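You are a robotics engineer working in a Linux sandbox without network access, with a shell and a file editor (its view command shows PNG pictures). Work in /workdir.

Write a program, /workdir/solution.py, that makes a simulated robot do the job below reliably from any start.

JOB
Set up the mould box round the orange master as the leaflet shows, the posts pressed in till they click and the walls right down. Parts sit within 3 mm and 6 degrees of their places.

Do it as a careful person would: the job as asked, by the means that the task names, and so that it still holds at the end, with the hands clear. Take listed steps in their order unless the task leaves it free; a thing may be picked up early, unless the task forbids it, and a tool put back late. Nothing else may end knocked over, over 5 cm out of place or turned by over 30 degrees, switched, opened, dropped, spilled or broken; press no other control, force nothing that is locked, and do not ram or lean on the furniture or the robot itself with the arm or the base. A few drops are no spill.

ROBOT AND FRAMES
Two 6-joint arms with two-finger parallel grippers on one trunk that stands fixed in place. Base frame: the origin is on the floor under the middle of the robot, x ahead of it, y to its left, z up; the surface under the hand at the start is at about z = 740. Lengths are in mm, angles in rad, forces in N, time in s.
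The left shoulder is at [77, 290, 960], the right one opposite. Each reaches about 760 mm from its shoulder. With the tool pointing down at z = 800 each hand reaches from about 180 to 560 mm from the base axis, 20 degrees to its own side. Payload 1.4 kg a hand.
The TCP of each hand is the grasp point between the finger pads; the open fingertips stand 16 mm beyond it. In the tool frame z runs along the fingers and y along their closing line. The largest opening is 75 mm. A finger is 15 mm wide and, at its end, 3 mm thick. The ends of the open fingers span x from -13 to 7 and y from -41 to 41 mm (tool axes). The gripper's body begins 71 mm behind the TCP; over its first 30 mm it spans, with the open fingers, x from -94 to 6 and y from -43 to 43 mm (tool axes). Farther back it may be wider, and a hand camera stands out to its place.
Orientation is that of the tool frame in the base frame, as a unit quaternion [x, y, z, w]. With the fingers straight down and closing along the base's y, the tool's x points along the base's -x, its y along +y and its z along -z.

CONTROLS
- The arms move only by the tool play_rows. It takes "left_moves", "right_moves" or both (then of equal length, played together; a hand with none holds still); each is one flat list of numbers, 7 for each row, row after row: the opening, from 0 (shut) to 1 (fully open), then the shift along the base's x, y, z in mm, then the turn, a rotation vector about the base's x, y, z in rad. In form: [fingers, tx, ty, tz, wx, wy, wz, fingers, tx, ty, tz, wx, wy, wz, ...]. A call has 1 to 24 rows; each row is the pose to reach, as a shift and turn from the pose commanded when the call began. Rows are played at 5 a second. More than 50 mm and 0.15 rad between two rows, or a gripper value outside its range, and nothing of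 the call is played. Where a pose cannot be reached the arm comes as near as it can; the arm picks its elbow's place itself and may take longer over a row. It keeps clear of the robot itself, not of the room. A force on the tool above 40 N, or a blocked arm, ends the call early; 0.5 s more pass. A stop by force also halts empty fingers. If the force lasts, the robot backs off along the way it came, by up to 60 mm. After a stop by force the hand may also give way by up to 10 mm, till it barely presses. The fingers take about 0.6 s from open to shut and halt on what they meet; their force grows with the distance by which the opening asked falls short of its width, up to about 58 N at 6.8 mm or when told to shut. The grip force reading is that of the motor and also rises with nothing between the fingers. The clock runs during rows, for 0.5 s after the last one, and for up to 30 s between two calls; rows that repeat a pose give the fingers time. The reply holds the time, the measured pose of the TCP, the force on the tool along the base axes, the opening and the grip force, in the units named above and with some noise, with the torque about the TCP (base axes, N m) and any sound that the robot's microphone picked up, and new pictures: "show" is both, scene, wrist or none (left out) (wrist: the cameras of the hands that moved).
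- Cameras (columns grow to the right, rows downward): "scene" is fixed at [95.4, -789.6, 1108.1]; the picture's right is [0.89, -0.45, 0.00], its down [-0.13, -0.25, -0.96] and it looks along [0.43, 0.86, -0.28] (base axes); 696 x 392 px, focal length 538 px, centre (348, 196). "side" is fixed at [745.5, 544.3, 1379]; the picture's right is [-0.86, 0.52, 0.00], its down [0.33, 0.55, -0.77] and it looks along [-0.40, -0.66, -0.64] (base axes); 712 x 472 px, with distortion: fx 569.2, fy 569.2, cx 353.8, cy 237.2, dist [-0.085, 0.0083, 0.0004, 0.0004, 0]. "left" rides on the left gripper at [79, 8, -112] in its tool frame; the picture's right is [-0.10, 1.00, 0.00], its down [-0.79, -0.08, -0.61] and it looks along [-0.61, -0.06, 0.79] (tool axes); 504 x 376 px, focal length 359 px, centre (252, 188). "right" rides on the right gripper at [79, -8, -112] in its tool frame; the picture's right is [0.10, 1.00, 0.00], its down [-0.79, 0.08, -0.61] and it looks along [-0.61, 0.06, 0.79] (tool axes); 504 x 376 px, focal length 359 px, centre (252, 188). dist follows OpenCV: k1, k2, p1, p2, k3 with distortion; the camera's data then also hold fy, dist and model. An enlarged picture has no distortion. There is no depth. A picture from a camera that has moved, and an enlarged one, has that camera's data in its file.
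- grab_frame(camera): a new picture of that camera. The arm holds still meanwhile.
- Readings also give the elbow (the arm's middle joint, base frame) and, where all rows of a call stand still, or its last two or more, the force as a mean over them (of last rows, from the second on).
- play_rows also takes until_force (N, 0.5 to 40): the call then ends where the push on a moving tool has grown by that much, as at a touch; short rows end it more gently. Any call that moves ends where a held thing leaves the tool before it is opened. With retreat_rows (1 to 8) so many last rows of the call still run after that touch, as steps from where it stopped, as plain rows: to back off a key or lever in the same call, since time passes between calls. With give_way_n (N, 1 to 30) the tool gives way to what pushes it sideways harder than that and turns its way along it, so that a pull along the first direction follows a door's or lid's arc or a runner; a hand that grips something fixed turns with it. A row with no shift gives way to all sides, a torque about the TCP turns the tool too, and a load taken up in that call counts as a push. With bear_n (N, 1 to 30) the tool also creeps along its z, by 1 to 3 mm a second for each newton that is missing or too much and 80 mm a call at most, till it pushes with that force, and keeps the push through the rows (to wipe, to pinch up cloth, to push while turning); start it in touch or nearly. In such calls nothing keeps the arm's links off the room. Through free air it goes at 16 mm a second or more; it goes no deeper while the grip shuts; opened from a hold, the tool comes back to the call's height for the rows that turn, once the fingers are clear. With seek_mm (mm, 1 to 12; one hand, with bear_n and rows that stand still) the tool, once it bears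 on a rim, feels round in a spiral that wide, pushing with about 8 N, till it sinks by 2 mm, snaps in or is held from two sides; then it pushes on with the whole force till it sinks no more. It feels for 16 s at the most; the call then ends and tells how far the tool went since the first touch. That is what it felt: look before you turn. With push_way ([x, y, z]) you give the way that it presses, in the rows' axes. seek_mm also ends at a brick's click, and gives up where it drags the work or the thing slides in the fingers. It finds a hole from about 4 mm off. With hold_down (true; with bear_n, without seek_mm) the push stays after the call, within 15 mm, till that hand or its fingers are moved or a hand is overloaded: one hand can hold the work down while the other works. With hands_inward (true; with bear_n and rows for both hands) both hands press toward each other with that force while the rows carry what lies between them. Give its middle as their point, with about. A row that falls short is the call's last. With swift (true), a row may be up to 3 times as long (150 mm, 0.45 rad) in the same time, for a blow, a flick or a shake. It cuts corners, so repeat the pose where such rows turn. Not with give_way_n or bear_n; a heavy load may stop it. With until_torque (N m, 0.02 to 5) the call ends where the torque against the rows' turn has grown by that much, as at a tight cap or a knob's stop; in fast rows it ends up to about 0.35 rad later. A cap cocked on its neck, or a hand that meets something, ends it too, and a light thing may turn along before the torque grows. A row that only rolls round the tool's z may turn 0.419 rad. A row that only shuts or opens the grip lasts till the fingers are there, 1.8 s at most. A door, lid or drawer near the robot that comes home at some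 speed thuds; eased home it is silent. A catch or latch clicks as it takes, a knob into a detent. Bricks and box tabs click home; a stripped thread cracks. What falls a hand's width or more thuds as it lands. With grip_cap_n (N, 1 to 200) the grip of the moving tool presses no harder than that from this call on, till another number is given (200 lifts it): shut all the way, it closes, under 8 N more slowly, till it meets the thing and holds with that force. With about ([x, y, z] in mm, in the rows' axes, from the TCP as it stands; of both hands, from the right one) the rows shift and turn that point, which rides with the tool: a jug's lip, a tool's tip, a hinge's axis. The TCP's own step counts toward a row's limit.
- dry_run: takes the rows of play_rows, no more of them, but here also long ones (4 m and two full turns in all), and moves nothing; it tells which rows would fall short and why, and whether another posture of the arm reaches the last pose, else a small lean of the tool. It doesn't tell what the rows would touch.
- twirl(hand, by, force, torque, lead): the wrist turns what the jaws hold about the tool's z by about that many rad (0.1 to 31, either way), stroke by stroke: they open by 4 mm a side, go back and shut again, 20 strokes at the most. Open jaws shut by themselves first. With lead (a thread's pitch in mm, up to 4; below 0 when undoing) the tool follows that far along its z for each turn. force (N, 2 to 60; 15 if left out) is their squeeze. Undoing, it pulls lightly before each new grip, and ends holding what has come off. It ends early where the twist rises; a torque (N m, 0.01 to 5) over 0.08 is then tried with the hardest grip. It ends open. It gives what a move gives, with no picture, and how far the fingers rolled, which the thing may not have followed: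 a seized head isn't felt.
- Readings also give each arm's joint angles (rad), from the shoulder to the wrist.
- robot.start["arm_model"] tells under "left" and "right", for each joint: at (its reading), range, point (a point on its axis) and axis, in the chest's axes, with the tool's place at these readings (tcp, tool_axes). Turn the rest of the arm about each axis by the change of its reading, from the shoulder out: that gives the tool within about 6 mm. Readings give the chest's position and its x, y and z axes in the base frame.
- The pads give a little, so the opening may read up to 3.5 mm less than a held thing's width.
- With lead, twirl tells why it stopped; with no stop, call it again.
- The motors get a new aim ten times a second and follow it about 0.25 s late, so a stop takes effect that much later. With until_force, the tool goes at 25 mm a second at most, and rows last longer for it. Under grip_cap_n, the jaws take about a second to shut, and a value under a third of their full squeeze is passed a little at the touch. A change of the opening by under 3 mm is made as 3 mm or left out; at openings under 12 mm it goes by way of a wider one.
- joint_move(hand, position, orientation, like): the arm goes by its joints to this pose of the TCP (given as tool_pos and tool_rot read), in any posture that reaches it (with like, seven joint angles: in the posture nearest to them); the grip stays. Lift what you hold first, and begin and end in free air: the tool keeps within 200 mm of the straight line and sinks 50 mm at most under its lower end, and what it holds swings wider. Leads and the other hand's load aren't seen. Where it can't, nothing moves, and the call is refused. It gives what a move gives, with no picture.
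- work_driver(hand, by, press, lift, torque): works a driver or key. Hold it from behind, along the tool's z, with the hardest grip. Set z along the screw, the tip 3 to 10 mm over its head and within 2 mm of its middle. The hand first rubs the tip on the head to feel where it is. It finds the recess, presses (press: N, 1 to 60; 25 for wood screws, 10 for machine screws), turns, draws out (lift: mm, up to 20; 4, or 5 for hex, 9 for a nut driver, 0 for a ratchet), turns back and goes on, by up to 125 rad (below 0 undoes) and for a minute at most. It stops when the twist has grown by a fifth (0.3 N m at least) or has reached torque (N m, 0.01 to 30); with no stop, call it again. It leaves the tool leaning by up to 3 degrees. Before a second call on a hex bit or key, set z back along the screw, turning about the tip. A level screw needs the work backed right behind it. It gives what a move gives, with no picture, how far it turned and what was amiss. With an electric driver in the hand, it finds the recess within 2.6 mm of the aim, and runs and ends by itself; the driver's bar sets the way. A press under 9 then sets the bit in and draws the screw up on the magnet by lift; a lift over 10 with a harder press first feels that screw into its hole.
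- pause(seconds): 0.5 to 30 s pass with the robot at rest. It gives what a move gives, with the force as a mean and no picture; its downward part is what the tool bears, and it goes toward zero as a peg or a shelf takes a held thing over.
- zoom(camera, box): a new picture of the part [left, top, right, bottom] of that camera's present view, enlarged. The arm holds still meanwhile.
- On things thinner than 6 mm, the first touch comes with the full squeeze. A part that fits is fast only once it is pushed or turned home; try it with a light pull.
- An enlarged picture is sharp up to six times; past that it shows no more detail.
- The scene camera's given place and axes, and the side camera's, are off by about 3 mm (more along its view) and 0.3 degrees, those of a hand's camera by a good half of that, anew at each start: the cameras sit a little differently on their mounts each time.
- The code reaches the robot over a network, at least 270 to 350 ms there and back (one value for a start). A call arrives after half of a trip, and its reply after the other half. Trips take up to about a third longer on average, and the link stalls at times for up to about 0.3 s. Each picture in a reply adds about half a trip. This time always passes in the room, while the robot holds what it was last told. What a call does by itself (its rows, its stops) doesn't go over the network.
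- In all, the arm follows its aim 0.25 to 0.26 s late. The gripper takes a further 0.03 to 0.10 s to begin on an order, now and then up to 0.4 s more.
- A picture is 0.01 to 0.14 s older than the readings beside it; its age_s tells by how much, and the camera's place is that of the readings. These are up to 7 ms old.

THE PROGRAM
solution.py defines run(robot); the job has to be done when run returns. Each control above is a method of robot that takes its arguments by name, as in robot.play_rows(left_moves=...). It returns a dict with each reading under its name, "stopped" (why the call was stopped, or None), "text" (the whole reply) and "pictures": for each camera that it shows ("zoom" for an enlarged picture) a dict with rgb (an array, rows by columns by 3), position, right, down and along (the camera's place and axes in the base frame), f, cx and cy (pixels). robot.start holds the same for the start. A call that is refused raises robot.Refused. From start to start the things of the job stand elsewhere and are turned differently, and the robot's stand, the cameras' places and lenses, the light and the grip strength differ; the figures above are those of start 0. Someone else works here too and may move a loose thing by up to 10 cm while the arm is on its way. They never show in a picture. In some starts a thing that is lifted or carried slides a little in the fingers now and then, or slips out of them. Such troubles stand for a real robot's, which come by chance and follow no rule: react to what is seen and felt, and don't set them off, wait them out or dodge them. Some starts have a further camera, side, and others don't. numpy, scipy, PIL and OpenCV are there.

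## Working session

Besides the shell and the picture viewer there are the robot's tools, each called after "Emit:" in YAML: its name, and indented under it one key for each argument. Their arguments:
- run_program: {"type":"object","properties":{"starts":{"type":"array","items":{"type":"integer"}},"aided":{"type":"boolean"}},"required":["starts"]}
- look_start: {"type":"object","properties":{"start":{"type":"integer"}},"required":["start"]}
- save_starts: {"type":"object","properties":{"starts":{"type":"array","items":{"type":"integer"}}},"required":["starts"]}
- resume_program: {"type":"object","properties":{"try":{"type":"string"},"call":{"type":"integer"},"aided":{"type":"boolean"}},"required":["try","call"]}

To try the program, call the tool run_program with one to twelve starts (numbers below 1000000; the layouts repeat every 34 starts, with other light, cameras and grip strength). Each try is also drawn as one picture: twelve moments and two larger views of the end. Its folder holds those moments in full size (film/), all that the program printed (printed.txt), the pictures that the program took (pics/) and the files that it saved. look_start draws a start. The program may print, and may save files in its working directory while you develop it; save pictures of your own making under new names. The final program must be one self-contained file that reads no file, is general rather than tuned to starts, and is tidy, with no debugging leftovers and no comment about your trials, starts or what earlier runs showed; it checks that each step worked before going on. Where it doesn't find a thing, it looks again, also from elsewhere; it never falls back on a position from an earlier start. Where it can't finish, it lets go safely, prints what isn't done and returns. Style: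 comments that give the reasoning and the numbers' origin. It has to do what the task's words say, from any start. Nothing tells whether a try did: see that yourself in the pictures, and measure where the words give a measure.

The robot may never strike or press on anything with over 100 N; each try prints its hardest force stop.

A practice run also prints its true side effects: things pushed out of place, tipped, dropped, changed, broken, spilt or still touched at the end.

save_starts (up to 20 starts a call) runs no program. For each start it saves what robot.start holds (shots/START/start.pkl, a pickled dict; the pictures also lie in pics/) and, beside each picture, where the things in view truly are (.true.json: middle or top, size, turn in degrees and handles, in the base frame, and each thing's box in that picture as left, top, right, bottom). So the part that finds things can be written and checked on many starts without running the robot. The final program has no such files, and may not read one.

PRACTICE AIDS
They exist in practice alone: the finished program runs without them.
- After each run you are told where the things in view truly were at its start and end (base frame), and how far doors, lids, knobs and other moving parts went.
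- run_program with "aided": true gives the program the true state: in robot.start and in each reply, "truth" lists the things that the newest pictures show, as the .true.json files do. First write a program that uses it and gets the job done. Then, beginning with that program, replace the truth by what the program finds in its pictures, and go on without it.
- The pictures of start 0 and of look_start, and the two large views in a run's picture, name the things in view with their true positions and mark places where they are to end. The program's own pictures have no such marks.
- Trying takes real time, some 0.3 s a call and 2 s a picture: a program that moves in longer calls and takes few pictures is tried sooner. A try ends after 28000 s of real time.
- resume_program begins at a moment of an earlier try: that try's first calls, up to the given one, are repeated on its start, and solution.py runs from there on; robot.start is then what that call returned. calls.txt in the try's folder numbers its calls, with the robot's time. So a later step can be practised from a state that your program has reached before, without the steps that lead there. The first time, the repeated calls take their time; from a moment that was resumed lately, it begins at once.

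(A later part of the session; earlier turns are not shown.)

```bash
cd /workdir && head -c 29000 src/h_job.py
```

```text
# ---------------------------------------------------------------- the job

MOVES, MISHAPS = 80, 12     # the job takes 11 to 17 moves when nothing goes wrong


def between_pads(change):
    """Of a change of pose in the tool's axes, the part that flat pads allow: a slide along them and a turn in their plane."""
    pad = np.array([0, 0, 8.0])
    R = rot(rotvec(change[:3, :3]) * [0, 1, 0])
    return pose(R, apply(change, pad) * [1, 0, 1] - R @ pad)


class Job(Scene):

    # ------------------------------------------------------------ measuring

    def see_held(self, arm, views, loose=True):
        """Measures how the part sits between the fingers; while it is hidden, the last measure stands."""
        kind, axes = arm.held.kind, arm.tool[:3, :3]
        seen = [(view, self.covers(view, arm.held)) for view in views]
        seen = [(view, covers) for view, covers in seen if shown(view, kind.shape, arm.part, covers) > 0.2]
        if seen:
            T, support = best_fit(seen, kind.shape, arm.part, [], (2, 1, 2, 1, 2, 1), 3, axes)
            if loose and (support < 0.55 or farthest(kind, arm.part, T) > 2.5):
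                # It may have slid along the pads and turned between them.
                turned = [arm.tool @ between_pads(pose(rot([0, a * DEG, 0]))) @ arm.in_hand for a in range(-40, 41, 4)]
                others = [U for view, covers in seen for U in sweep(view, kind.shape, turned, lattice(16, 0, 20) @ axes.T, covers)]
                T, support = best_fit(seen, kind.shape, arm.part, others, (2, 1, 2, 1, 3, 1), 3, axes)
            self.robot.note("held", arm.side, kind.name, support, arm.in_hand, inv(arm.tool) @ T, arm.tool)  #DEV
            if support > 0.35:
                arm.in_hand = inv(arm.tool) @ T

    def measure(self, arm, thing, reach=4, loose=True):
        """Brings a part, held or just let go, and the plate up to date, as the working arm's readings have them.

        A hand's camera judges distance badly, and sees a wall only edge-on; so the idle arm's camera watches from
        the side. Gives how well the pictures bear out the part (None if it is hidden).
        """
        views = [arm.picture()]
        if self.watcher:
            views.append(self.watcher.zoom(np.vstack([apply(self.plate.T, PLATE.corners), apply(arm.part if arm.held else thing.T, thing.kind.corners)])))
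        plates = [self.see_plate(view, r, thing) for view, r in zip(views, (reach, 7))]
        if all(T is None for T in plates):
            raise Moved("the plate isn't where it was")
        if plates[0] is not None:
            self.set_plate(plates[0])
        if plates[-1] is None:
            views = views[:1]
        elif len(views) > 1:
            views[1].move(self.plate.T @ inv(plates[1]))
        if arm.held:
            self.see_held(arm, views, loose)
        # Last, all is fitted together: the plate, the part, and the place of the second camera.
        T, shape, sights = arm.part if arm.held else thing.T, self.assembly(thing), []
        for i, view in enumerate(views):
            covers = self.covers(view, thing)
            if shown(view, thing.kind.shape, T, covers) > 0.2:
                sights.append((view, thing.kind.shape, T, covers, [1, 2][:i + 1]))
        showing = len(sights)
        sights += [(view, shape, self.plate.T, self.covers(view, self.plate, *[other for other in self.built() if other is not thing]), [0, 2][:i + 1])
                   for i, view in enumerate(views) if plates[i] is not None]
        spread = (1.5, 0.7, 1.5, 1, 1.5, 1) if arm.held else (1, 1, 3, 1, 1, 1)
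        (plate, part, _), supports = fit_together(sights, [doubt(self.plate.middle, (3, 3, 2, 0.4, 0.4, 1)), doubt(apply(T, thing.kind.middle), spread, arm.tool[:3, :3]),
                                                           doubt(self.plate.middle, (3, 3, 3, 0.3, 0.3, 0.3))], 2.5 if arm.held else 4)
        self.set_plate(plate @ self.plate.T)
        if arm.held:
            arm.in_hand = inv(arm.tool) @ part @ T
        else:
            thing.T = part @ T
        self.robot.note("joint", thing.kind.name, supports, showing, T, part @ T, self.plate.T, [(v.side, v.pose) for v in views], _, [(t.kind.name, t.place) for t in self.built() if t is not thing])  #DEV
        return supports[:showing].max() if showing else None

    def offset(self, arm, place, q=None):
        """How far the held part's tip and its axes are off a place on the plate (base axes; mm, rad)."""
        tip = pose(None, arm.held.kind.tip)
        return np.r_[gap(self.plate.T @ place @ tip, arm.true.forward(arm.q if q is None else q) @ arm.in_hand @ tip)]

    def tool_at(self, arm, place, height):
        return shifted(self.plate.T @ place, height * UP) @ inv(arm.in_hand)

    # ------------------------------------------------------------ taking a part

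    def face(self, arm, tool, points, share):
        """Goes above a tool pose if that shows a share of the points; else to where the camera faces them."""
        above = arm.true.forward(arm.lifted(arm.solve(tool)[0], self.height() - 15))
        if arm.sees(above[None], points)[0] >= share:
            self.travel(arm, above)
        elif not self.turn_to(arm, points.mean(0), 240, 0, 15):
            raise Trouble("the %s arm's camera can't be brought there" % arm.side)

    def come_down(self, arm, goal):
        """Straight down onto a tool pose, by way of the travelling height if the hand isn't above it."""
        shift, turn = gap(arm.tool, goal)
        if np.hypot(*shift[:2]) > 15 or np.linalg.norm(turn) > 12 * DEG or not arm.aim_known:
            self.travel(arm, goal)
        else:
            over = shifted(goal, -min(shift[2] / 2, 0) * UP)
            arm.follow(np.vstack([arm.line(arm.tool, over), arm.line(over, goal)]), 15)

    def land(self, arm, goal):
        """The last stretch to a tool pose, with the fingertips to 2 mm: half the play that they have in a tight spot."""
        def errors(q):
            shift, turn = gap(arm.true.forward(q) @ pose(None, [0, 0, 12]), goal @ pose(None, [0, 0, 12]))
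            return np.r_[shift / 2.0, turn / (2.5 * DEG)]
        arm.straight(goal, 12)
        arm.settle(errors, 4)

    def spy(self, arm, thing):
        """Brings a part up to date before the hand comes down on it; someone may have moved it."""
        if thing.place is not None:
            self.measure(arm, thing, 8)
            return
        if thing.astray:
            T, support = self.examine(arm, thing.kind, [thing.T], [thing])
            found = Thing(thing.kind, T) if support is None or support > 0.35 else None
        else:
            found = [Thing(thing.kind, T) for _, T in self.sighted(arm, arm.picture(), thing.kind, thing.middle, 22, [thing])]
            found = found[0] if found else self.confirm(arm, thing.kind, thing.T, [thing])
        if found is None:
            raise Moved("the %s isn't where it was" % thing.kind.name)
        thing.T = like_turn(thing.kind, found.T, thing.T)

    def close_on(self, move):
        """From a little way off: looks once more, brings the fingers round the part and grips it."""
        arm, thing, kind = move.arm, move.thing, move.thing.kind
        T, support = self.examine(arm, kind, [thing.T], [thing])
        self.robot.note("near", "%.2f" % (support or 0), gap(thing.T, T)[0])  #DEV
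        if support is not None and (support < 0.35 or farthest(kind, thing.T, T) > 12):
            raise Trouble("the %s isn't under the hand" % kind.name)
        tool = like_turn(kind, T if thing.astray else levelled(kind, T), thing.T) @ move.grip
        self.land(arm, tool)
        if kind in (WHITE, BLUE) and move.width > 10 and not self.partner(arm).held:
            arm.sink([0, 0, 16], 6)         # a flat wall's edges are but 5 mm high: the fingertips go down till they touch
        self.robot.note("landed", gap(arm.tool, tool))  #DEV
        arm.grip(0.0)
        self.robot.note("gripped", arm.width, gap(arm.tool, tool))  #DEV
        # The pads give, so the opening reads up to 3.5 mm less than the part's width.
        if not max(move.width - 4, 2) < arm.width < move.width + 2:
            raise Trouble("the %s wasn't gripped" % kind.name)
        arm.in_hand = between_pads(inv(arm.tool) @ tool) @ inv(move.settled)
        arm.held, arm.snapped, thing.place, thing.failures = thing, False, None, 0

    def grasp(self, move):
        arm, thing = move.arm, move.thing
        arm.opening = 75.0
        self.face(arm, move.tool, apply(thing.T, thing.kind.corners), 0.9)
        self.spy(arm, thing)
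        shift, turn = gap(move.tool, thing.T @ move.grip)
        self.robot.note("take", arm.side, thing.kind.name, move.tool @ inv(move.grip), thing.T, move.grip, move.opening)  #DEV
        if np.linalg.norm(shift) > 12 or np.linalg.norm(turn) > 10 * DEG:
            raise Trouble("the %s lies otherwise than it did" % thing.kind.name)
        # The fingers come down along the faces that they are to grip.
        across = thing.T[:3, :3] @ move.across
        arm.opening = move.opening
        self.come_down(arm, shifted(thing.T @ move.grip, 30 * unit(UP - across * across[2])))
        self.close_on(move)

    def pass_on(self, giver, tool, move):
        """Holds the part out at a tool pose, and has the other hand take it."""
        taker, thing, planned = move.arm, giver.held, giver.in_hand
        self.robot.note("pass", giver.side, thing.kind.name, move.cost, tool, move.tool, move.settled)  #DEV
        self.travel(giver, tool)
        self.see_held(giver, [giver.picture()])
        if farthest(thing.kind, planned, giver.in_hand) > 5:
            raise Trouble("the %s has slid in the fingers" % thing.kind.name)
        thing.T, thing.astray = giver.tool @ like_turn(thing.kind, giver.in_hand, planned), True
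        taker.opening, self.parked = move.opening, None
        try:
            taker.travel(backed(thing.T @ move.grip), self.height())
            self.close_on(move)
            giver.held = None
        finally:
            idle = giver if taker.held else taker
            self.working = self.partner(idle)
            idle.grip(min(max(idle.opening, idle.width + 12), 75))
            idle.straight(backed(idle.tool), 12)
            self.park(idle)
        self.see_held(taker, [taker.picture()])

    # ------------------------------------------------------------ setting it down

    def turn_costs(self, arm, goal, on_plate):
        """For each like turn of a goal for the held part: how awkward it is, and the opening to let go with."""
        kind = arm.held.kind
        rise, sight = (kind.entry + HOVER, landmarks(self.plate)) if on_plate else (LIFT, None)
        return tool_costs(arm, goal @ kind.turns @ inv(arm.in_hand), round(arm.width), self.others(arm.held), rise, sight)

    def best_turn(self, arm, goal, on_plate, begun=None):
        """The like turn of a goal for the held part that suits the arm best, and the opening to let go with."""
        kind, (costs, openings) = arm.held.kind, self.turn_costs(arm, goal, on_plate)
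        if np.isinf(costs.min()):
            raise Trouble("the %s can't be set there as it is held" % kind.name)
        # A turn that has been begun with is kept as long as it can be.
        costs -= [100 * np.array_equal(turn, begun) for turn in kind.turns]
        return kind.turns[costs.argmin()], openings[costs.argmin()]

    def lower(self, arm, place, height, force):
        """Straight toward a height above the place, and on till the part bears down with this force."""
        arm.follow(arm.line(arm.tool, self.tool_at(arm, place, height)), 6, arm.leaning(apply(arm.part, arm.held.kind.tip), force))
        self.robot.note("press", force, self.offset(arm, place), "")  #DEV

    def line_up(self, arm, place):
        """Hovers where sinking by the shoulder alone will take the part's tip into its lead-in."""
        kind = arm.held.kind
        # A third of what the lead-ins take in, or less.
        limits = np.array([0.8, 0.8, 4, 1.5 * DEG, 1.5 * DEG, (20 if kind.round else 1.5 if kind is POST else 0.8) * DEG])

        def errors(q):
            height = self.offset(arm, place, q)[2] - kind.entry
            at_entry = self.offset(arm, place, arm.sunk(q, apply(arm.in_hand, kind.tip), height))
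            at_entry[2] = height - HOVER
            return at_entry / limits

        for attempt in range(5):
            if attempt == 0 or np.abs(errors(arm.q)).max() > 6:
                q = arm.solve(self.tool_at(arm, place, kind.entry))[0][0]
                self.come_down(arm, arm.true.forward(arm.sunk(q, apply(arm.in_hand, kind.tip), -HOVER)))
            else:
                arm.settle(errors, 5)
            self.watch(arm, place)
            self.measure(arm, arm.held)
            self.robot.note("hover", errors(arm.q))  #DEV
            if np.abs(errors(arm.q)).max() < 1.4:
                break

    def watch(self, arm, place):
        if not self.watcher:
            self.post_watcher(arm, arm.held.kind.shape, shifted(self.plate.T @ place, arm.held.kind.entry * UP),
                              np.array([self.tool_at(arm, place, height) for height in (arm.held.kind.entry, 0)]))

    def enter(self, arm, place, aside):
        """Tries to bring the held part a little way into its place, aiming `aside` of it; tells whether it went in."""
        kind, aim = arm.held.kind, place @ pose(None, [*aside, 0])
        wall = kind in (WHITE, BLUE)
        if wall:
            # A wall has but 0.5 mm of play lengthwise. So the corner nearer the shoulder goes 7 mm ahead, in the middle
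            # of its 5 mm deep slot, and is then drawn to the slot's back, which brings the other corner over its own.
            end = kind.corners[:, 0].max() * np.sign((self.plate.T @ place)[:3, 0] @ (arm.true.origin - self.plate.middle))
            aim, drawn = (aim @ pose(rot([0, 3.5 / end, 0]), [x * np.sign(end), 0, 3.5]) for x in (-1.8, 2.5))
        self.line_up(arm, aim)
        arm.sink(apply(arm.in_hand, kind.tip), self.offset(arm, aim)[2] - kind.entry + (5 if wall else 7))
        self.robot.note("sunk0", self.offset(arm, aim))  #DEV
        if wall:
            self.lower(arm, drawn, kind.entry - 12, 0)
        self.lower(arm, place, max(kind.entry - (18 if wall else 10), 0), 2)
        self.measure(arm, arm.held)
        self.robot.note("sunk", self.offset(arm, place))  #DEV
        return self.offset(arm, place)[2] < kind.inside and np.linalg.norm(self.offset(arm, place)[3:5]) < 5 * DEG

    def seat(self, arm, place):
        """Takes an entered part right down; tells whether it is there."""
        if arm.held.kind is POST:
            # A post clicks at 12 to 20 N. If the robot ends the push first, it may still have clicked.
            with suppress(Trouble):
                for force in (12, 16, 20, 24, 28):
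                    if not arm.snapped:
                        self.lower(arm, place, 0, force)
            return arm.snapped
        for force in (3, 6, 9):
            # Step by step, so that a part that sticks isn't leant on.
            for height in np.arange(self.offset(arm, place)[2] - 20, 0, -20):
                self.lower(arm, place, height, 0)
                if self.offset(arm, place)[2] > height + 10:
                    return False
            self.lower(arm, place, 0, force)
            self.measure(arm, arm.held, loose=False)
            self.robot.note("pressed", self.offset(arm, place), arm.snapped)  #DEV
            if self.offset(arm, place)[2] < 1.5:
                return True
        return False

    def release(self, arm, opening):
        arm.relax()
        thing = arm.let_go()
        arm.grip(opening)
        arm.clear_of(apply(thing.T, thing.kind.corners)[:, 2].max() + 8)

    def lay_down(self, arm, goal):
        thing = arm.held
        turn, opening = self.best_turn(arm, goal, False)
        self.travel(arm, shifted(goal @ turn @ inv(arm.in_hand), 25 * UP))
        self.see_held(arm, [arm.picture()])
        self.land(arm, shifted(goal @ turn @ inv(arm.in_hand), 6 * UP))
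        arm.sink(apply(arm.in_hand, thing.kind.middle), 10)
        self.release(arm, opening)
        thing.T, thing.astray = levelled(thing.kind, thing.T), False

    def leave(self, arm, place, opening):
        """Lets go of a part that is built in, and looks whether it stays in its place and is right down."""
        thing, clicked = arm.held, arm.snapped and arm.held.kind is POST
        thing.place, thing.astray, thing.home = shifted(place, max(self.offset(arm, place)[2], 0) * UP * (not clicked)), False, clicked
        self.release(arm, opening)
        arm.grip(75.0)
        thing.T = self.plate.T @ thing.place
        if not clicked:
            support = self.measure(arm, thing)
            self.robot.note("placed", thing.kind.name, support or 0, gap(self.plate.T @ place, like_turn(thing.kind, thing.T, self.plate.T @ place)))  #DEV
            if support is not None and support < 0.3 or not self.lodge(thing):
                thing.place, thing.astray = None, True
                raise Moved("the %s didn't stay in its place" % thing.kind.name)

    def build_in(self, arm, place):
        """Carries the held part to a place on the plate and builds it in."""
        kind = arm.held.kind
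        turn, opening = self.best_turn(arm, self.plate.T @ place, True)
        self.travel(arm, arm.true.forward(arm.lifted(arm.solve(self.tool_at(arm, place @ turn, kind.entry + HOVER + 10))[0], self.height() - 10)))
        self.watch(arm, place @ turn)
        self.measure(arm, arm.held, 8)
        # Where the pictures mislead, they do so alike each time: later tries aim a little aside.
        for aside in ((0, 0), (0, 0), (1.7, 0), (-1.7, 0), (0, 1.7), (0, -1.7)):
            turn, opening = self.best_turn(arm, self.plate.T @ place, True, turn)
            # A post that is held aslant would turn in the fingers before it clicks: it is left loose, to be taken anew.
            if self.enter(arm, place @ turn, aside) and (kind is POST and abs(arm.in_hand[2, 2]) < 0.78 or self.seat(arm, place @ turn)):
                return self.leave(arm, place @ turn, opening)
            arm.rise(kind.entry + HOVER - self.offset(arm, place @ turn)[2], 8)
        arm.shunned.append(self.tool_at(arm, place @ turn, 0))
        arm.held.failures += 1
        raise Trouble("the %s didn't go in" % kind.name)

    # ------------------------------------------------------------ the steps

    def todo(self):
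        """The kind of part that the leaflet's next step takes; None when all are done."""
        return next((kind for kind in COUNTS if len(self.free_places(kind))), None)

    def plan(self, kind):
        """The next move for a part of this kind. One that sits loosely in its place, or has fallen, may be in the others' way."""
        if self.missing(kind):
            raise Moved("a %s is missing" % kind.name)
        parts = [thing for thing in self.things if thing.kind is kind and not thing.home]
        for thing in parts:
            if thing.place is None:
                thing.T = rested(thing, [slab for slab in self.things if slab.kind not in COUNTS])
        first = [thing for thing in parts if thing.place is not None] or [thing for thing in parts if thing.astray]
        for some in [first, parts] if 0 < len(first) < len(parts) else [parts]:
            move = next_move(self.arms, self.things, some, self.plate, self.free_places(kind), self.bare)
            if move:
                return move
        raise Moved("no way was found to move a %s" % kind.name)

    def make(self, move):
        """Takes a part and brings it to its place, or a stage nearer."""
        arm, thing, old_place = move.arm, move.thing, move.thing.place
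        self.robot.note("move", thing.kind.name, move.arm.side, move.cost, move.settled, move.place)  #DEV
        try:
            self.grasp(move)
        except Trouble as trouble:
            arm.shunned.append(move.tool)
            thing.failures += 1
            if thing.failures > 1:
                thing.place, thing.astray = None, True
                raise Moved(str(trouble))
            raise
        if old_place is not None and move.place is not None and np.allclose(old_place[:2, 3], move.place[:2, 3]):
            self.measure(arm, thing, loose=False)
            place = inv(self.plate.T) @ like_turn(thing.kind, self.plate.T @ move.place, arm.part)
            if self.seat(arm, place):
                return self.leave(arm, place, move.opening)
        arm.rise(LIFT + thing.kind.entry * (old_place is not None), 8)
        if move.place is not None:
            self.build_in(arm, move.place)
        elif move.goal is not None:
            self.lay_down(arm, move.goal)

    def carry_on(self, arm):
        """Plans anew for a part that is still in the hand: to a free place, down onto the table, or into the other hand."""
        thing, kind, places = arm.held, arm.held.kind, self.free_places(arm.held.kind)
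        arm.clear_of(self.height())
        self.see_held(arm, [arm.picture()])
        costs = [self.turn_costs(arm, self.plate.T @ place, True)[0].min() for place in places]
        if min(costs) < AWKWARD and thing.failures < 2:
            return self.build_in(arm, places[np.argmin(costs)])
        if kind not in (WHITE, BLUE):
            for poses, onward in stopovers(self.arms, self.others(thing), kind, self.plate, places, self.bare):
                totals = onward + [self.turn_costs(arm, T, False)[0].min() for T in poses]
                if np.isfinite(totals.min()):
                    thing.failures = 0
                    return self.lay_down(arm, poses[totals.argmin()])
        offer = meeting(arm, self.partner(arm), self.things, self.plate, places, self.height())
        if offer and (thing.failures > 1 or offer[1].cost < min(costs) + 2):
            return self.pass_on(arm, *offer)
        self.build_in(arm, places[np.argmin(costs)])

    def recover(self, trouble):
        """Gets the hands clear after something went wrong, and looks again at what may have changed."""
        for arm in (self.working, self.partner(self.working)):
            if not arm.held and arm.lowest(arm.tool[None])[0] < self.height():
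                arm.grip(min(max(arm.opening, arm.width + 8), 75))
            arm.clear_of(self.height())
        if isinstance(trouble, Moved):
            self.find_plate()
            if not self.find_strays():
                self.find_all()

    def check(self):
        """Looks at the finished box from all round; a part that fits clearly better elsewhere, or nowhere, is sought anew."""
        views = self.look_round([self.working, self.partner(self.working)], self.plate.middle + 30 * UP)
        for thing in self.built():
            seen = [(view, self.covers(view, thing)) for view in views]
            seen = [(view, covers) for view, covers in seen if shown(view, thing.kind.shape, thing.T, covers) > 0.2]
            if seen and thing.kind is not POST:
                _, there = fit(seen, thing.kind.shape, thing.T, (0.7, 0.7, 0.7, 0.5, 0.5, 0.5), 1.5)
                T, best = fit(seen, thing.kind.shape, thing.T, (2, 2, 3, 1, 1, 1), 5)
                self.robot.note("check", thing.kind.name, len(seen), there, best, gap(thing.T, T))  #DEV
                if max(there, best) < 0.25 or best > there + 0.15 and np.linalg.norm(gap(thing.T, T)[0]) > 3:
                    thing.place, thing.home, thing.astray = None, False, True
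        if self.todo():
            raise Moved("a %s is out of its place" % self.todo().name)

    def work(self):
        """Does the leaflet's steps; after a mishap it looks again and plans anew."""
        self.calibrate()
        self.find_all()
        trouble, mishaps = None, 0
        for _ in range(MOVES):
            try:
                if trouble:
                    self.recover(trouble)
                    trouble = None
                if self.working.held:
                    self.carry_on(self.working)
                elif self.todo():
                    self.make(self.plan(self.todo()))
                else:
                    return self.check()
            except Trouble as error:
                print("TROUBLE", type(error).__name__, str(error)[:110], len(self.robot.log))  #DEV
                self.robot.note("trouble", str(error))  #DEV
                trouble, mishaps = trouble if isinstance(trouble, Moved) else error, mishaps + 1
                if mishaps > MISHAPS:
                    raise

    def put_away(self, arm):
        """Sets what the hand holds down on a bare spot of the table, turned as it is."""
        for spot in free_spots(self.others(arm.held), 50, self.bare):
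            goal = shifted(arm.tool, [*(spot - arm.part[:3, 3])[:2], TABLE + 3 - arm.lowest(arm.tool[None])[0]])
            if arm.solve(goal)[1][0] > 0.03:
                self.travel(arm, goal)
                break
        self.release(arm, 75.0)

    def withdraw(self):
        """Takes both hands clear of everything, empty."""
        with suppress(Trouble):
            self.recover(None)
        for arm in self.arms:
            with suppress(Trouble):
                if arm.held:
                    self.put_away(arm)
        for arm in (self.working, self.partner(self.working)):
            with suppress(Trouble):
                self.park(arm)


def run(robot):
    job = Job(robot)
    try:
        job.work()
    except (Trouble, robot.Refused) as trouble:
        print("Stopped: %s." % trouble)
    job.withdraw()
    done = [thing.kind for thing in job.built() if thing.home]
    left = ["%d x %s" % (count - done.count(kind), kind.name) for kind, count in COUNTS.items() if done.count(kind) < count]
    print("Not built in: %s." % ", ".join(left) if left else "The mould box is set up.")
```

```bash
cd /workdir && tail -c +29001 src/h_job.py
```

```text
(no output)
```

```bash
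cd /workdir && ls; ls runs 2>/dev/null | tail -30; cat nl.py | head -60
```

```text
__pycache__
build.sh
cal0.pkl
cals.pkl
data.py
dev.py
ed.py
exp1.py
exp2.py
exp3.py
exp4.py
exp5.py
exp6.py
exp7.py
exp8.py
exp9.py
exp_base.py
feas.py
feas2.py
floors.pkl
h_job_v1.py
m1.py
m2.py
m3.py
m4.py
m5.py
m6.py
m7.py
m8.py
maps.py
mont.py
nl.py
ov.py
pics
plate_par.pkl
plate_sg.pkl
q.py
runs
search.pkl
shots
sight.pkl
solution.py
src
src_v2
src_v3
st.py
start0
t1.py
t10.py
t11.py
t12.py
t13.py
t14.py
t15.py
t16.py
t17.py
t18.py
t19.py
t2.py
t20.py
t21.py
t22.py
t23.py
t24.py
t25.py
t26.py
t27.py
t28.py
t29.py
t3.py
t30.py
t31.py
t32.py
t33.py
t34.py
t4.py
t5.py
t6.py
t7.py
t8.py
t9.py
tr.py
truth.py
016_start84
016_start85
016_start86
016_start87
016_start88
016_start89
016_start90
016_start91
017_start70
017_start76
017_start80
017_start81
017_start82
017_start88
017_start89
017_start92
017_start93
017_start94
017_start95
017_start96
018_start64
018_start66
018_start67
018_start70
018_start81
018_start82
018_start84
018_start92
018_start94
018_start96
import sys,pickle,numpy as np
from scipy.spatial.transform import Rotation
np.set_printoptions(precision=1,suppress=True,linewidth=220)
def g(A,B): return np.r_[B[:3,3]-A[:3,3],np.degrees(Rotation.from_matrix(B[:3,:3]@A[:3,:3].T).as_rotvec())]
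def d6(v): v=np.array(np.r_[v],float); v[3:]=np.degrees(v[3:]); return v
MID={'post':23.5,'master':16,'white wall':26,'blue wall':26,'bridge':9,'funnel':23}
def terr(D,i,held,P,tool):
    tr=D['log'][i][2].get('truth')
    if not tr or not held: return ()
    T=tool@held[1]; m=T[:3,3]+T[:3,2]*MID[held[0]]
    pl=[t for t in tr if 'base plate' in t['name']]; pa=[t for t in tr if held[0] in t['name'] and 'holder' not in t['name']]
    if not pl or not pa: return ()
    pa=min(pa,key=lambda t:np.linalg.norm(t['centre']-m))
    e=(m-P[:3,3]-[0,0,12])-(np.array(pa['centre'])-pl[0]['centre'])
    R=T[:3,:3] if held[0] in('white wall','blue wall','bridge') else np.eye(3)
    return ('ERR',e@R)
def jerr(D,i,name,T,P):
    """estimate - truth of the part relative to the plate"""
    tr=None
    for j in (i,i-1):
        tr=D['log'][j][2].get('truth')
        if tr and any('base plate' in t['name'] for t in tr) and any(name in t['name'] for t in tr): break
    if not tr: return ()
    m=T[:3,3]+T[:3,2]*MID[name]
    pl=[t for t in tr if 'base plate' in t['name']]; pa=[t for t in tr if name in t['name'] and 'holder' not in t['name']]
    if not pl or not pa: return ()
    pa=min(pa,key=lambda t:np.linalg.norm(t['centre']-m))
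    e=(m-P[:3,3]-[0,0,12])-(np.array(pa['centre'])-pl[0]['centre'])
    R=T[:3,:3] if name in('white wall','blue wall','bridge') else np.eye(3)
    return ('ERR',e@R)
def show(d,lo=0,hi=10**9,only=None,skip=('spot','examine','cand','confirm','holders','things','nudge')):
    D=pickle.load(open(d+'/log.pkl','rb'))
    held=None
    for n in D['notes']:
        i,k=n[:2]; a=n[2:]
        if k=='held': held=(a[1],a[4] if a[2]>0.4 else a[3])
        if k=='move' or k=='placed': held=None
        if not lo<=i<=hi or (k not in only if only else k in skip): continue
        if k=='plate': a=(a[0][0],'%.2f'%a[1],g(a[2],a[3]))
        elif k=='joint': a=(a[0],np.array2string(a[1],precision=2),a[2],g(a[3],a[4]))+jerr(D,i,a[0],a[4],a[5])
        elif k=='held': a=(a[1],'%.2f'%a[2],g(a[3],a[4]))
        elif k=='take': a=(a[0],a[1],g(a[2],a[3]),a[5])
        elif k=='move': a=(a[0],a[1],'%.1f'%a[2],'tilt %.0f'%np.degrees(np.arccos(-a[3][2,2])),None if a[4] is None else a[4][:2,3])
        elif k in('landed',): a=(d6(a[0]),)
        elif k=='gripped': a=(a[0],d6(a[1]))
        elif k in('sunk0','sunk','pressed','off'): a=(d6(a[0]),)+a[1:]
        elif k=='press':
            r=D['log'][i][2]; sd='left' if 'left_moves' in D['log'][i][1] else 'right'
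            a=(a[0],d6(a[1]),r[sd+'_wrist_force'],[l for l in r['text'].split('\n') if 'heard' in l])
        elif k=='placed': a=(a[0],'%.2f'%a[1],d6(a[2]))
        elif k=='cand': a=(a[1],'%.2f %.2f'%a[2:4],a[4][:3,3])
        elif k=='confirm': a=(a[0],'%.2f %.1f'%a[1:3],a[3][:3,3])
        elif k=='check': a=(a[0],a[1],'%.2f %.2f'%a[2:4],d6(a[4]))
        elif k=='fallen?': a=(a[0],'%.2f'%a[1],a[2])
        elif k=='fallen': a=(a[0],'%.2f'%a[1])+((a[2][:3,3],'up',np.round(a[2][2,:3],2).tolist()) if a[2] is not None else ())
        elif k=='pass': a=(a[0],a[1],'%.1f'%a[2],a[3][:3,3],'z',np.round(a[3][:3,2],2).tolist(),'taker z',np.round(a[4][:3,2],2).tolist())
        elif k=='examine': a=(a[0][0],a[1],a[2][:3,3],' '.join('%.2f'%f[1] for f in a[3]),g(a[2],max(a[3],key=lambda f:f[1])[0]))
        print(i,k,*a)
    return D
if __name__=='__main__':
```

```bash
cd /workdir && cat > t35.py <<'EOF'
import pickle,glob,re,collections
c=collections.Counter(); ex={}
for d in sorted(glob.glob('runs/01[5-8]*')):
    try: D=pickle.load(open(d+'/log.pkl','rb'))
    except Exception: continue
    for i,(n,kw,r) in enumerate(D['log']):
        if 'refused' in r: c['REFUSED '+n+re.sub(r'[-\d.]+','#',r['refused'])[:150]]+=1; continue
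        for l in r.get('text','').split('\n'):
            k=re.sub(r'[-\d.]+','#',l)[:170]
            if re.match(r'(time|left_|right_|chest|picture|truth)',k): continue
            c[k]+=1; ex.setdefault(k,(d,i,r.get('stopped')))
for k,v in c.most_common(60): print(v,k,ex.get(k))
EOF
python3 t35.py | cut -c1-330
```

```text
8826 left joints allow a turn about the tool's z of: [#, #] ('runs/015_start69', 4, None)
8167 # times; it has an f, cx and cy of its own ('runs/015_start69', 42, None)
6928 taken ('runs/015_start69', 7, None)
6239 right joints allow a turn about the tool's z of: [#, #] ('runs/015_start69', 1, None)
159 stops so far: # ('runs/016_start81', 216, 'stopped in row 10 (left hand): the arm was blocked; the commanded pose is now the measured one')
149 heard: snap ('runs/015_start69', 182, None)
7 stopped in row # (left hand): the held thing left the tool; the commanded pose is now the measured one ('runs/015_start76', 207, 'stopped in row 8 (left hand): the held thing left the tool; the commanded pose is now the measured one')
5 right hand out of reach, approached as far as the arm can: row # (row #: the arm would meet the robot's body; short by # mm and # rad) ('runs/018_start67', 393, None)
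4 stopped in row # (left hand): the arm was blocked; the commanded pose is now the measured one ('runs/016_start81', 216, 'stopped in row 10 (left hand): the arm was blocked; the commanded pose is now the measured one')
2 left hand out of reach, approached as far as the arm can: row # (row #: the arm would meet the robot's body; short by # mm and # rad) ('runs/015_start75', 525, None)
2 stopped in row # (right hand): the held thing left the tool; the commanded pose is now the measured one ('runs/016_start88', 550, 'stopped in row 7 (right hand): the held thing left the tool; the commanded pose is now the measured one')
```

```bash
cd /workdir && cat > t36.py <<'EOF'
import pickle,glob,re,collections
for d in sorted(glob.glob('runs/01[5-8]*')):
    try: D=pickle.load(open(d+'/log.pkl','rb'))
    except Exception: continue
    for i,(n,kw,r) in enumerate(D['log']):
        for l in r.get('text','').split('\n'):
            if 'out of reach' in l:
                s='left' if 'left' in l[:6] else 'right'
                print(d,i,l[30:], r[s+'_tool_pos'], r[s+'_tool_rot'], [x[1:3] for x in D['notes'] if i-3<=x[0]<=i+1][:2] and [x[1] for x in D['notes'] if i-3<=x[0]<=i+1])
EOF
python3 t36.py | cut -c1-400; python3 - <<'EOF'
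import pickle
D=pickle.load(open('/workdir/runs/018_start67/log.pkl','rb'))
print(D['log'][393][2]['text'][:1500])
EOF
```

```text
runs/015_start75 525 ched as far as the arm can: row 14 (row 14: the arm would meet the robot's body; short by 5.0 mm and 0.035 rad) [206.4, 187.8, 961.8] [0.31, 0.914, -0.114, 0.234] ['gripped']
runs/016_start86 267 ched as far as the arm can: row 21 (row 21: the arm would meet the robot's body; short by 9.0 mm and 0.017 rad) [131.6, 7.8, 963.1] [-0.012, 0.971, 0.043, 0.237] []
runs/018_start67 393 ached as far as the arm can: row 16 (row 16: the arm would meet the robot's body; short by 4.0 mm and 0.0 rad) [228.5, 143.0, 839.2] [-0.569, 0.698, 0.291, 0.324] ['examine', 'cand', 'examine', 'cand', 'take', 'examine', 'near']
runs/018_start67 410 ached as far as the arm can: row 17 (row 17: the arm would meet the robot's body; short by 19.0 mm and 0.0 rad) [232.7, 142.9, 834.0] [-0.569, 0.7, 0.288, 0.321] ['examine', 'cand', 'examine', 'cand', 'take', 'examine', 'near']
runs/018_start67 682 ached as far as the arm can: row 15 (row 15: the arm would meet the robot's body; short by 19.0 mm and 0.0 rad) [230.3, 221.6, 840.6] [-0.568, 0.698, 0.292, 0.324] ['examine', 'cand', 'examine', 'cand', 'take', 'examine', 'near']
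runs/018_start67 699 ached as far as the arm can: row 13 (row 13: the arm would meet the robot's body; short by 18.0 mm and 0.0 rad) [229.0, 215.0, 840.5] [-0.57, 0.698, 0.289, 0.324] ['examine', 'cand', 'examine', 'cand', 'take', 'examine', 'near']
runs/018_start84 792 ached as far as the arm can: row 12 (row 12: the arm would meet the robot's body; short by 8.0 mm and 0.0 rad) [292.6, 88.3, 817.4] [-0.581, 0.529, 0.108, 0.609] ['trouble']
time: 705.5
left_tool_pos: [287.2, 440.1, 956.3]
left_tool_rot: [-0.249, 0.968, 0.0, -0.004]
left_wrist_force: [-1.9, -1.8, -0.5]
left_wrist_torque: [0.02, -0.04, -0.06]
left_gripper_width: 37.1
left_finger_force: 0.1
left_joint angles: [-0.545, 0.159, 0.0, 1.751, 1.241, 1.573, -0.04]
left_elbow: [112.8, 331.8, 1220.8]
right_tool_pos: [228.5, 143.0, 839.2]
right_tool_rot: [-0.569, 0.698, 0.291, 0.324]
right_wrist_force: [-0.5, 0.4, 2.6]
right_wrist_torque: [-0.07, 0.01, -0.02]
right_gripper_width: 38.1
right_finger_force: 0.1
right_joint angles: [1.145, 0.449, 0.0, 2.122, -0.311, 1.361, -0.122]
right_elbow: [115.0, -176.8, 1197.9]
right hand out of reach, approached as far as the arm can: row 16 (row 16: the arm would meet the robot's body; short by 4.0 mm and 0.0 rad)
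right joints allow a turn about the tool's z of: [0.349, -0.873]
chest position: [-0.1, 0.1, 959.9]
chest axes: [[1.0, 0.0, 0.0], [0.0, 1.0, 0.0], [0.0, 0.0, 1.0]]
```

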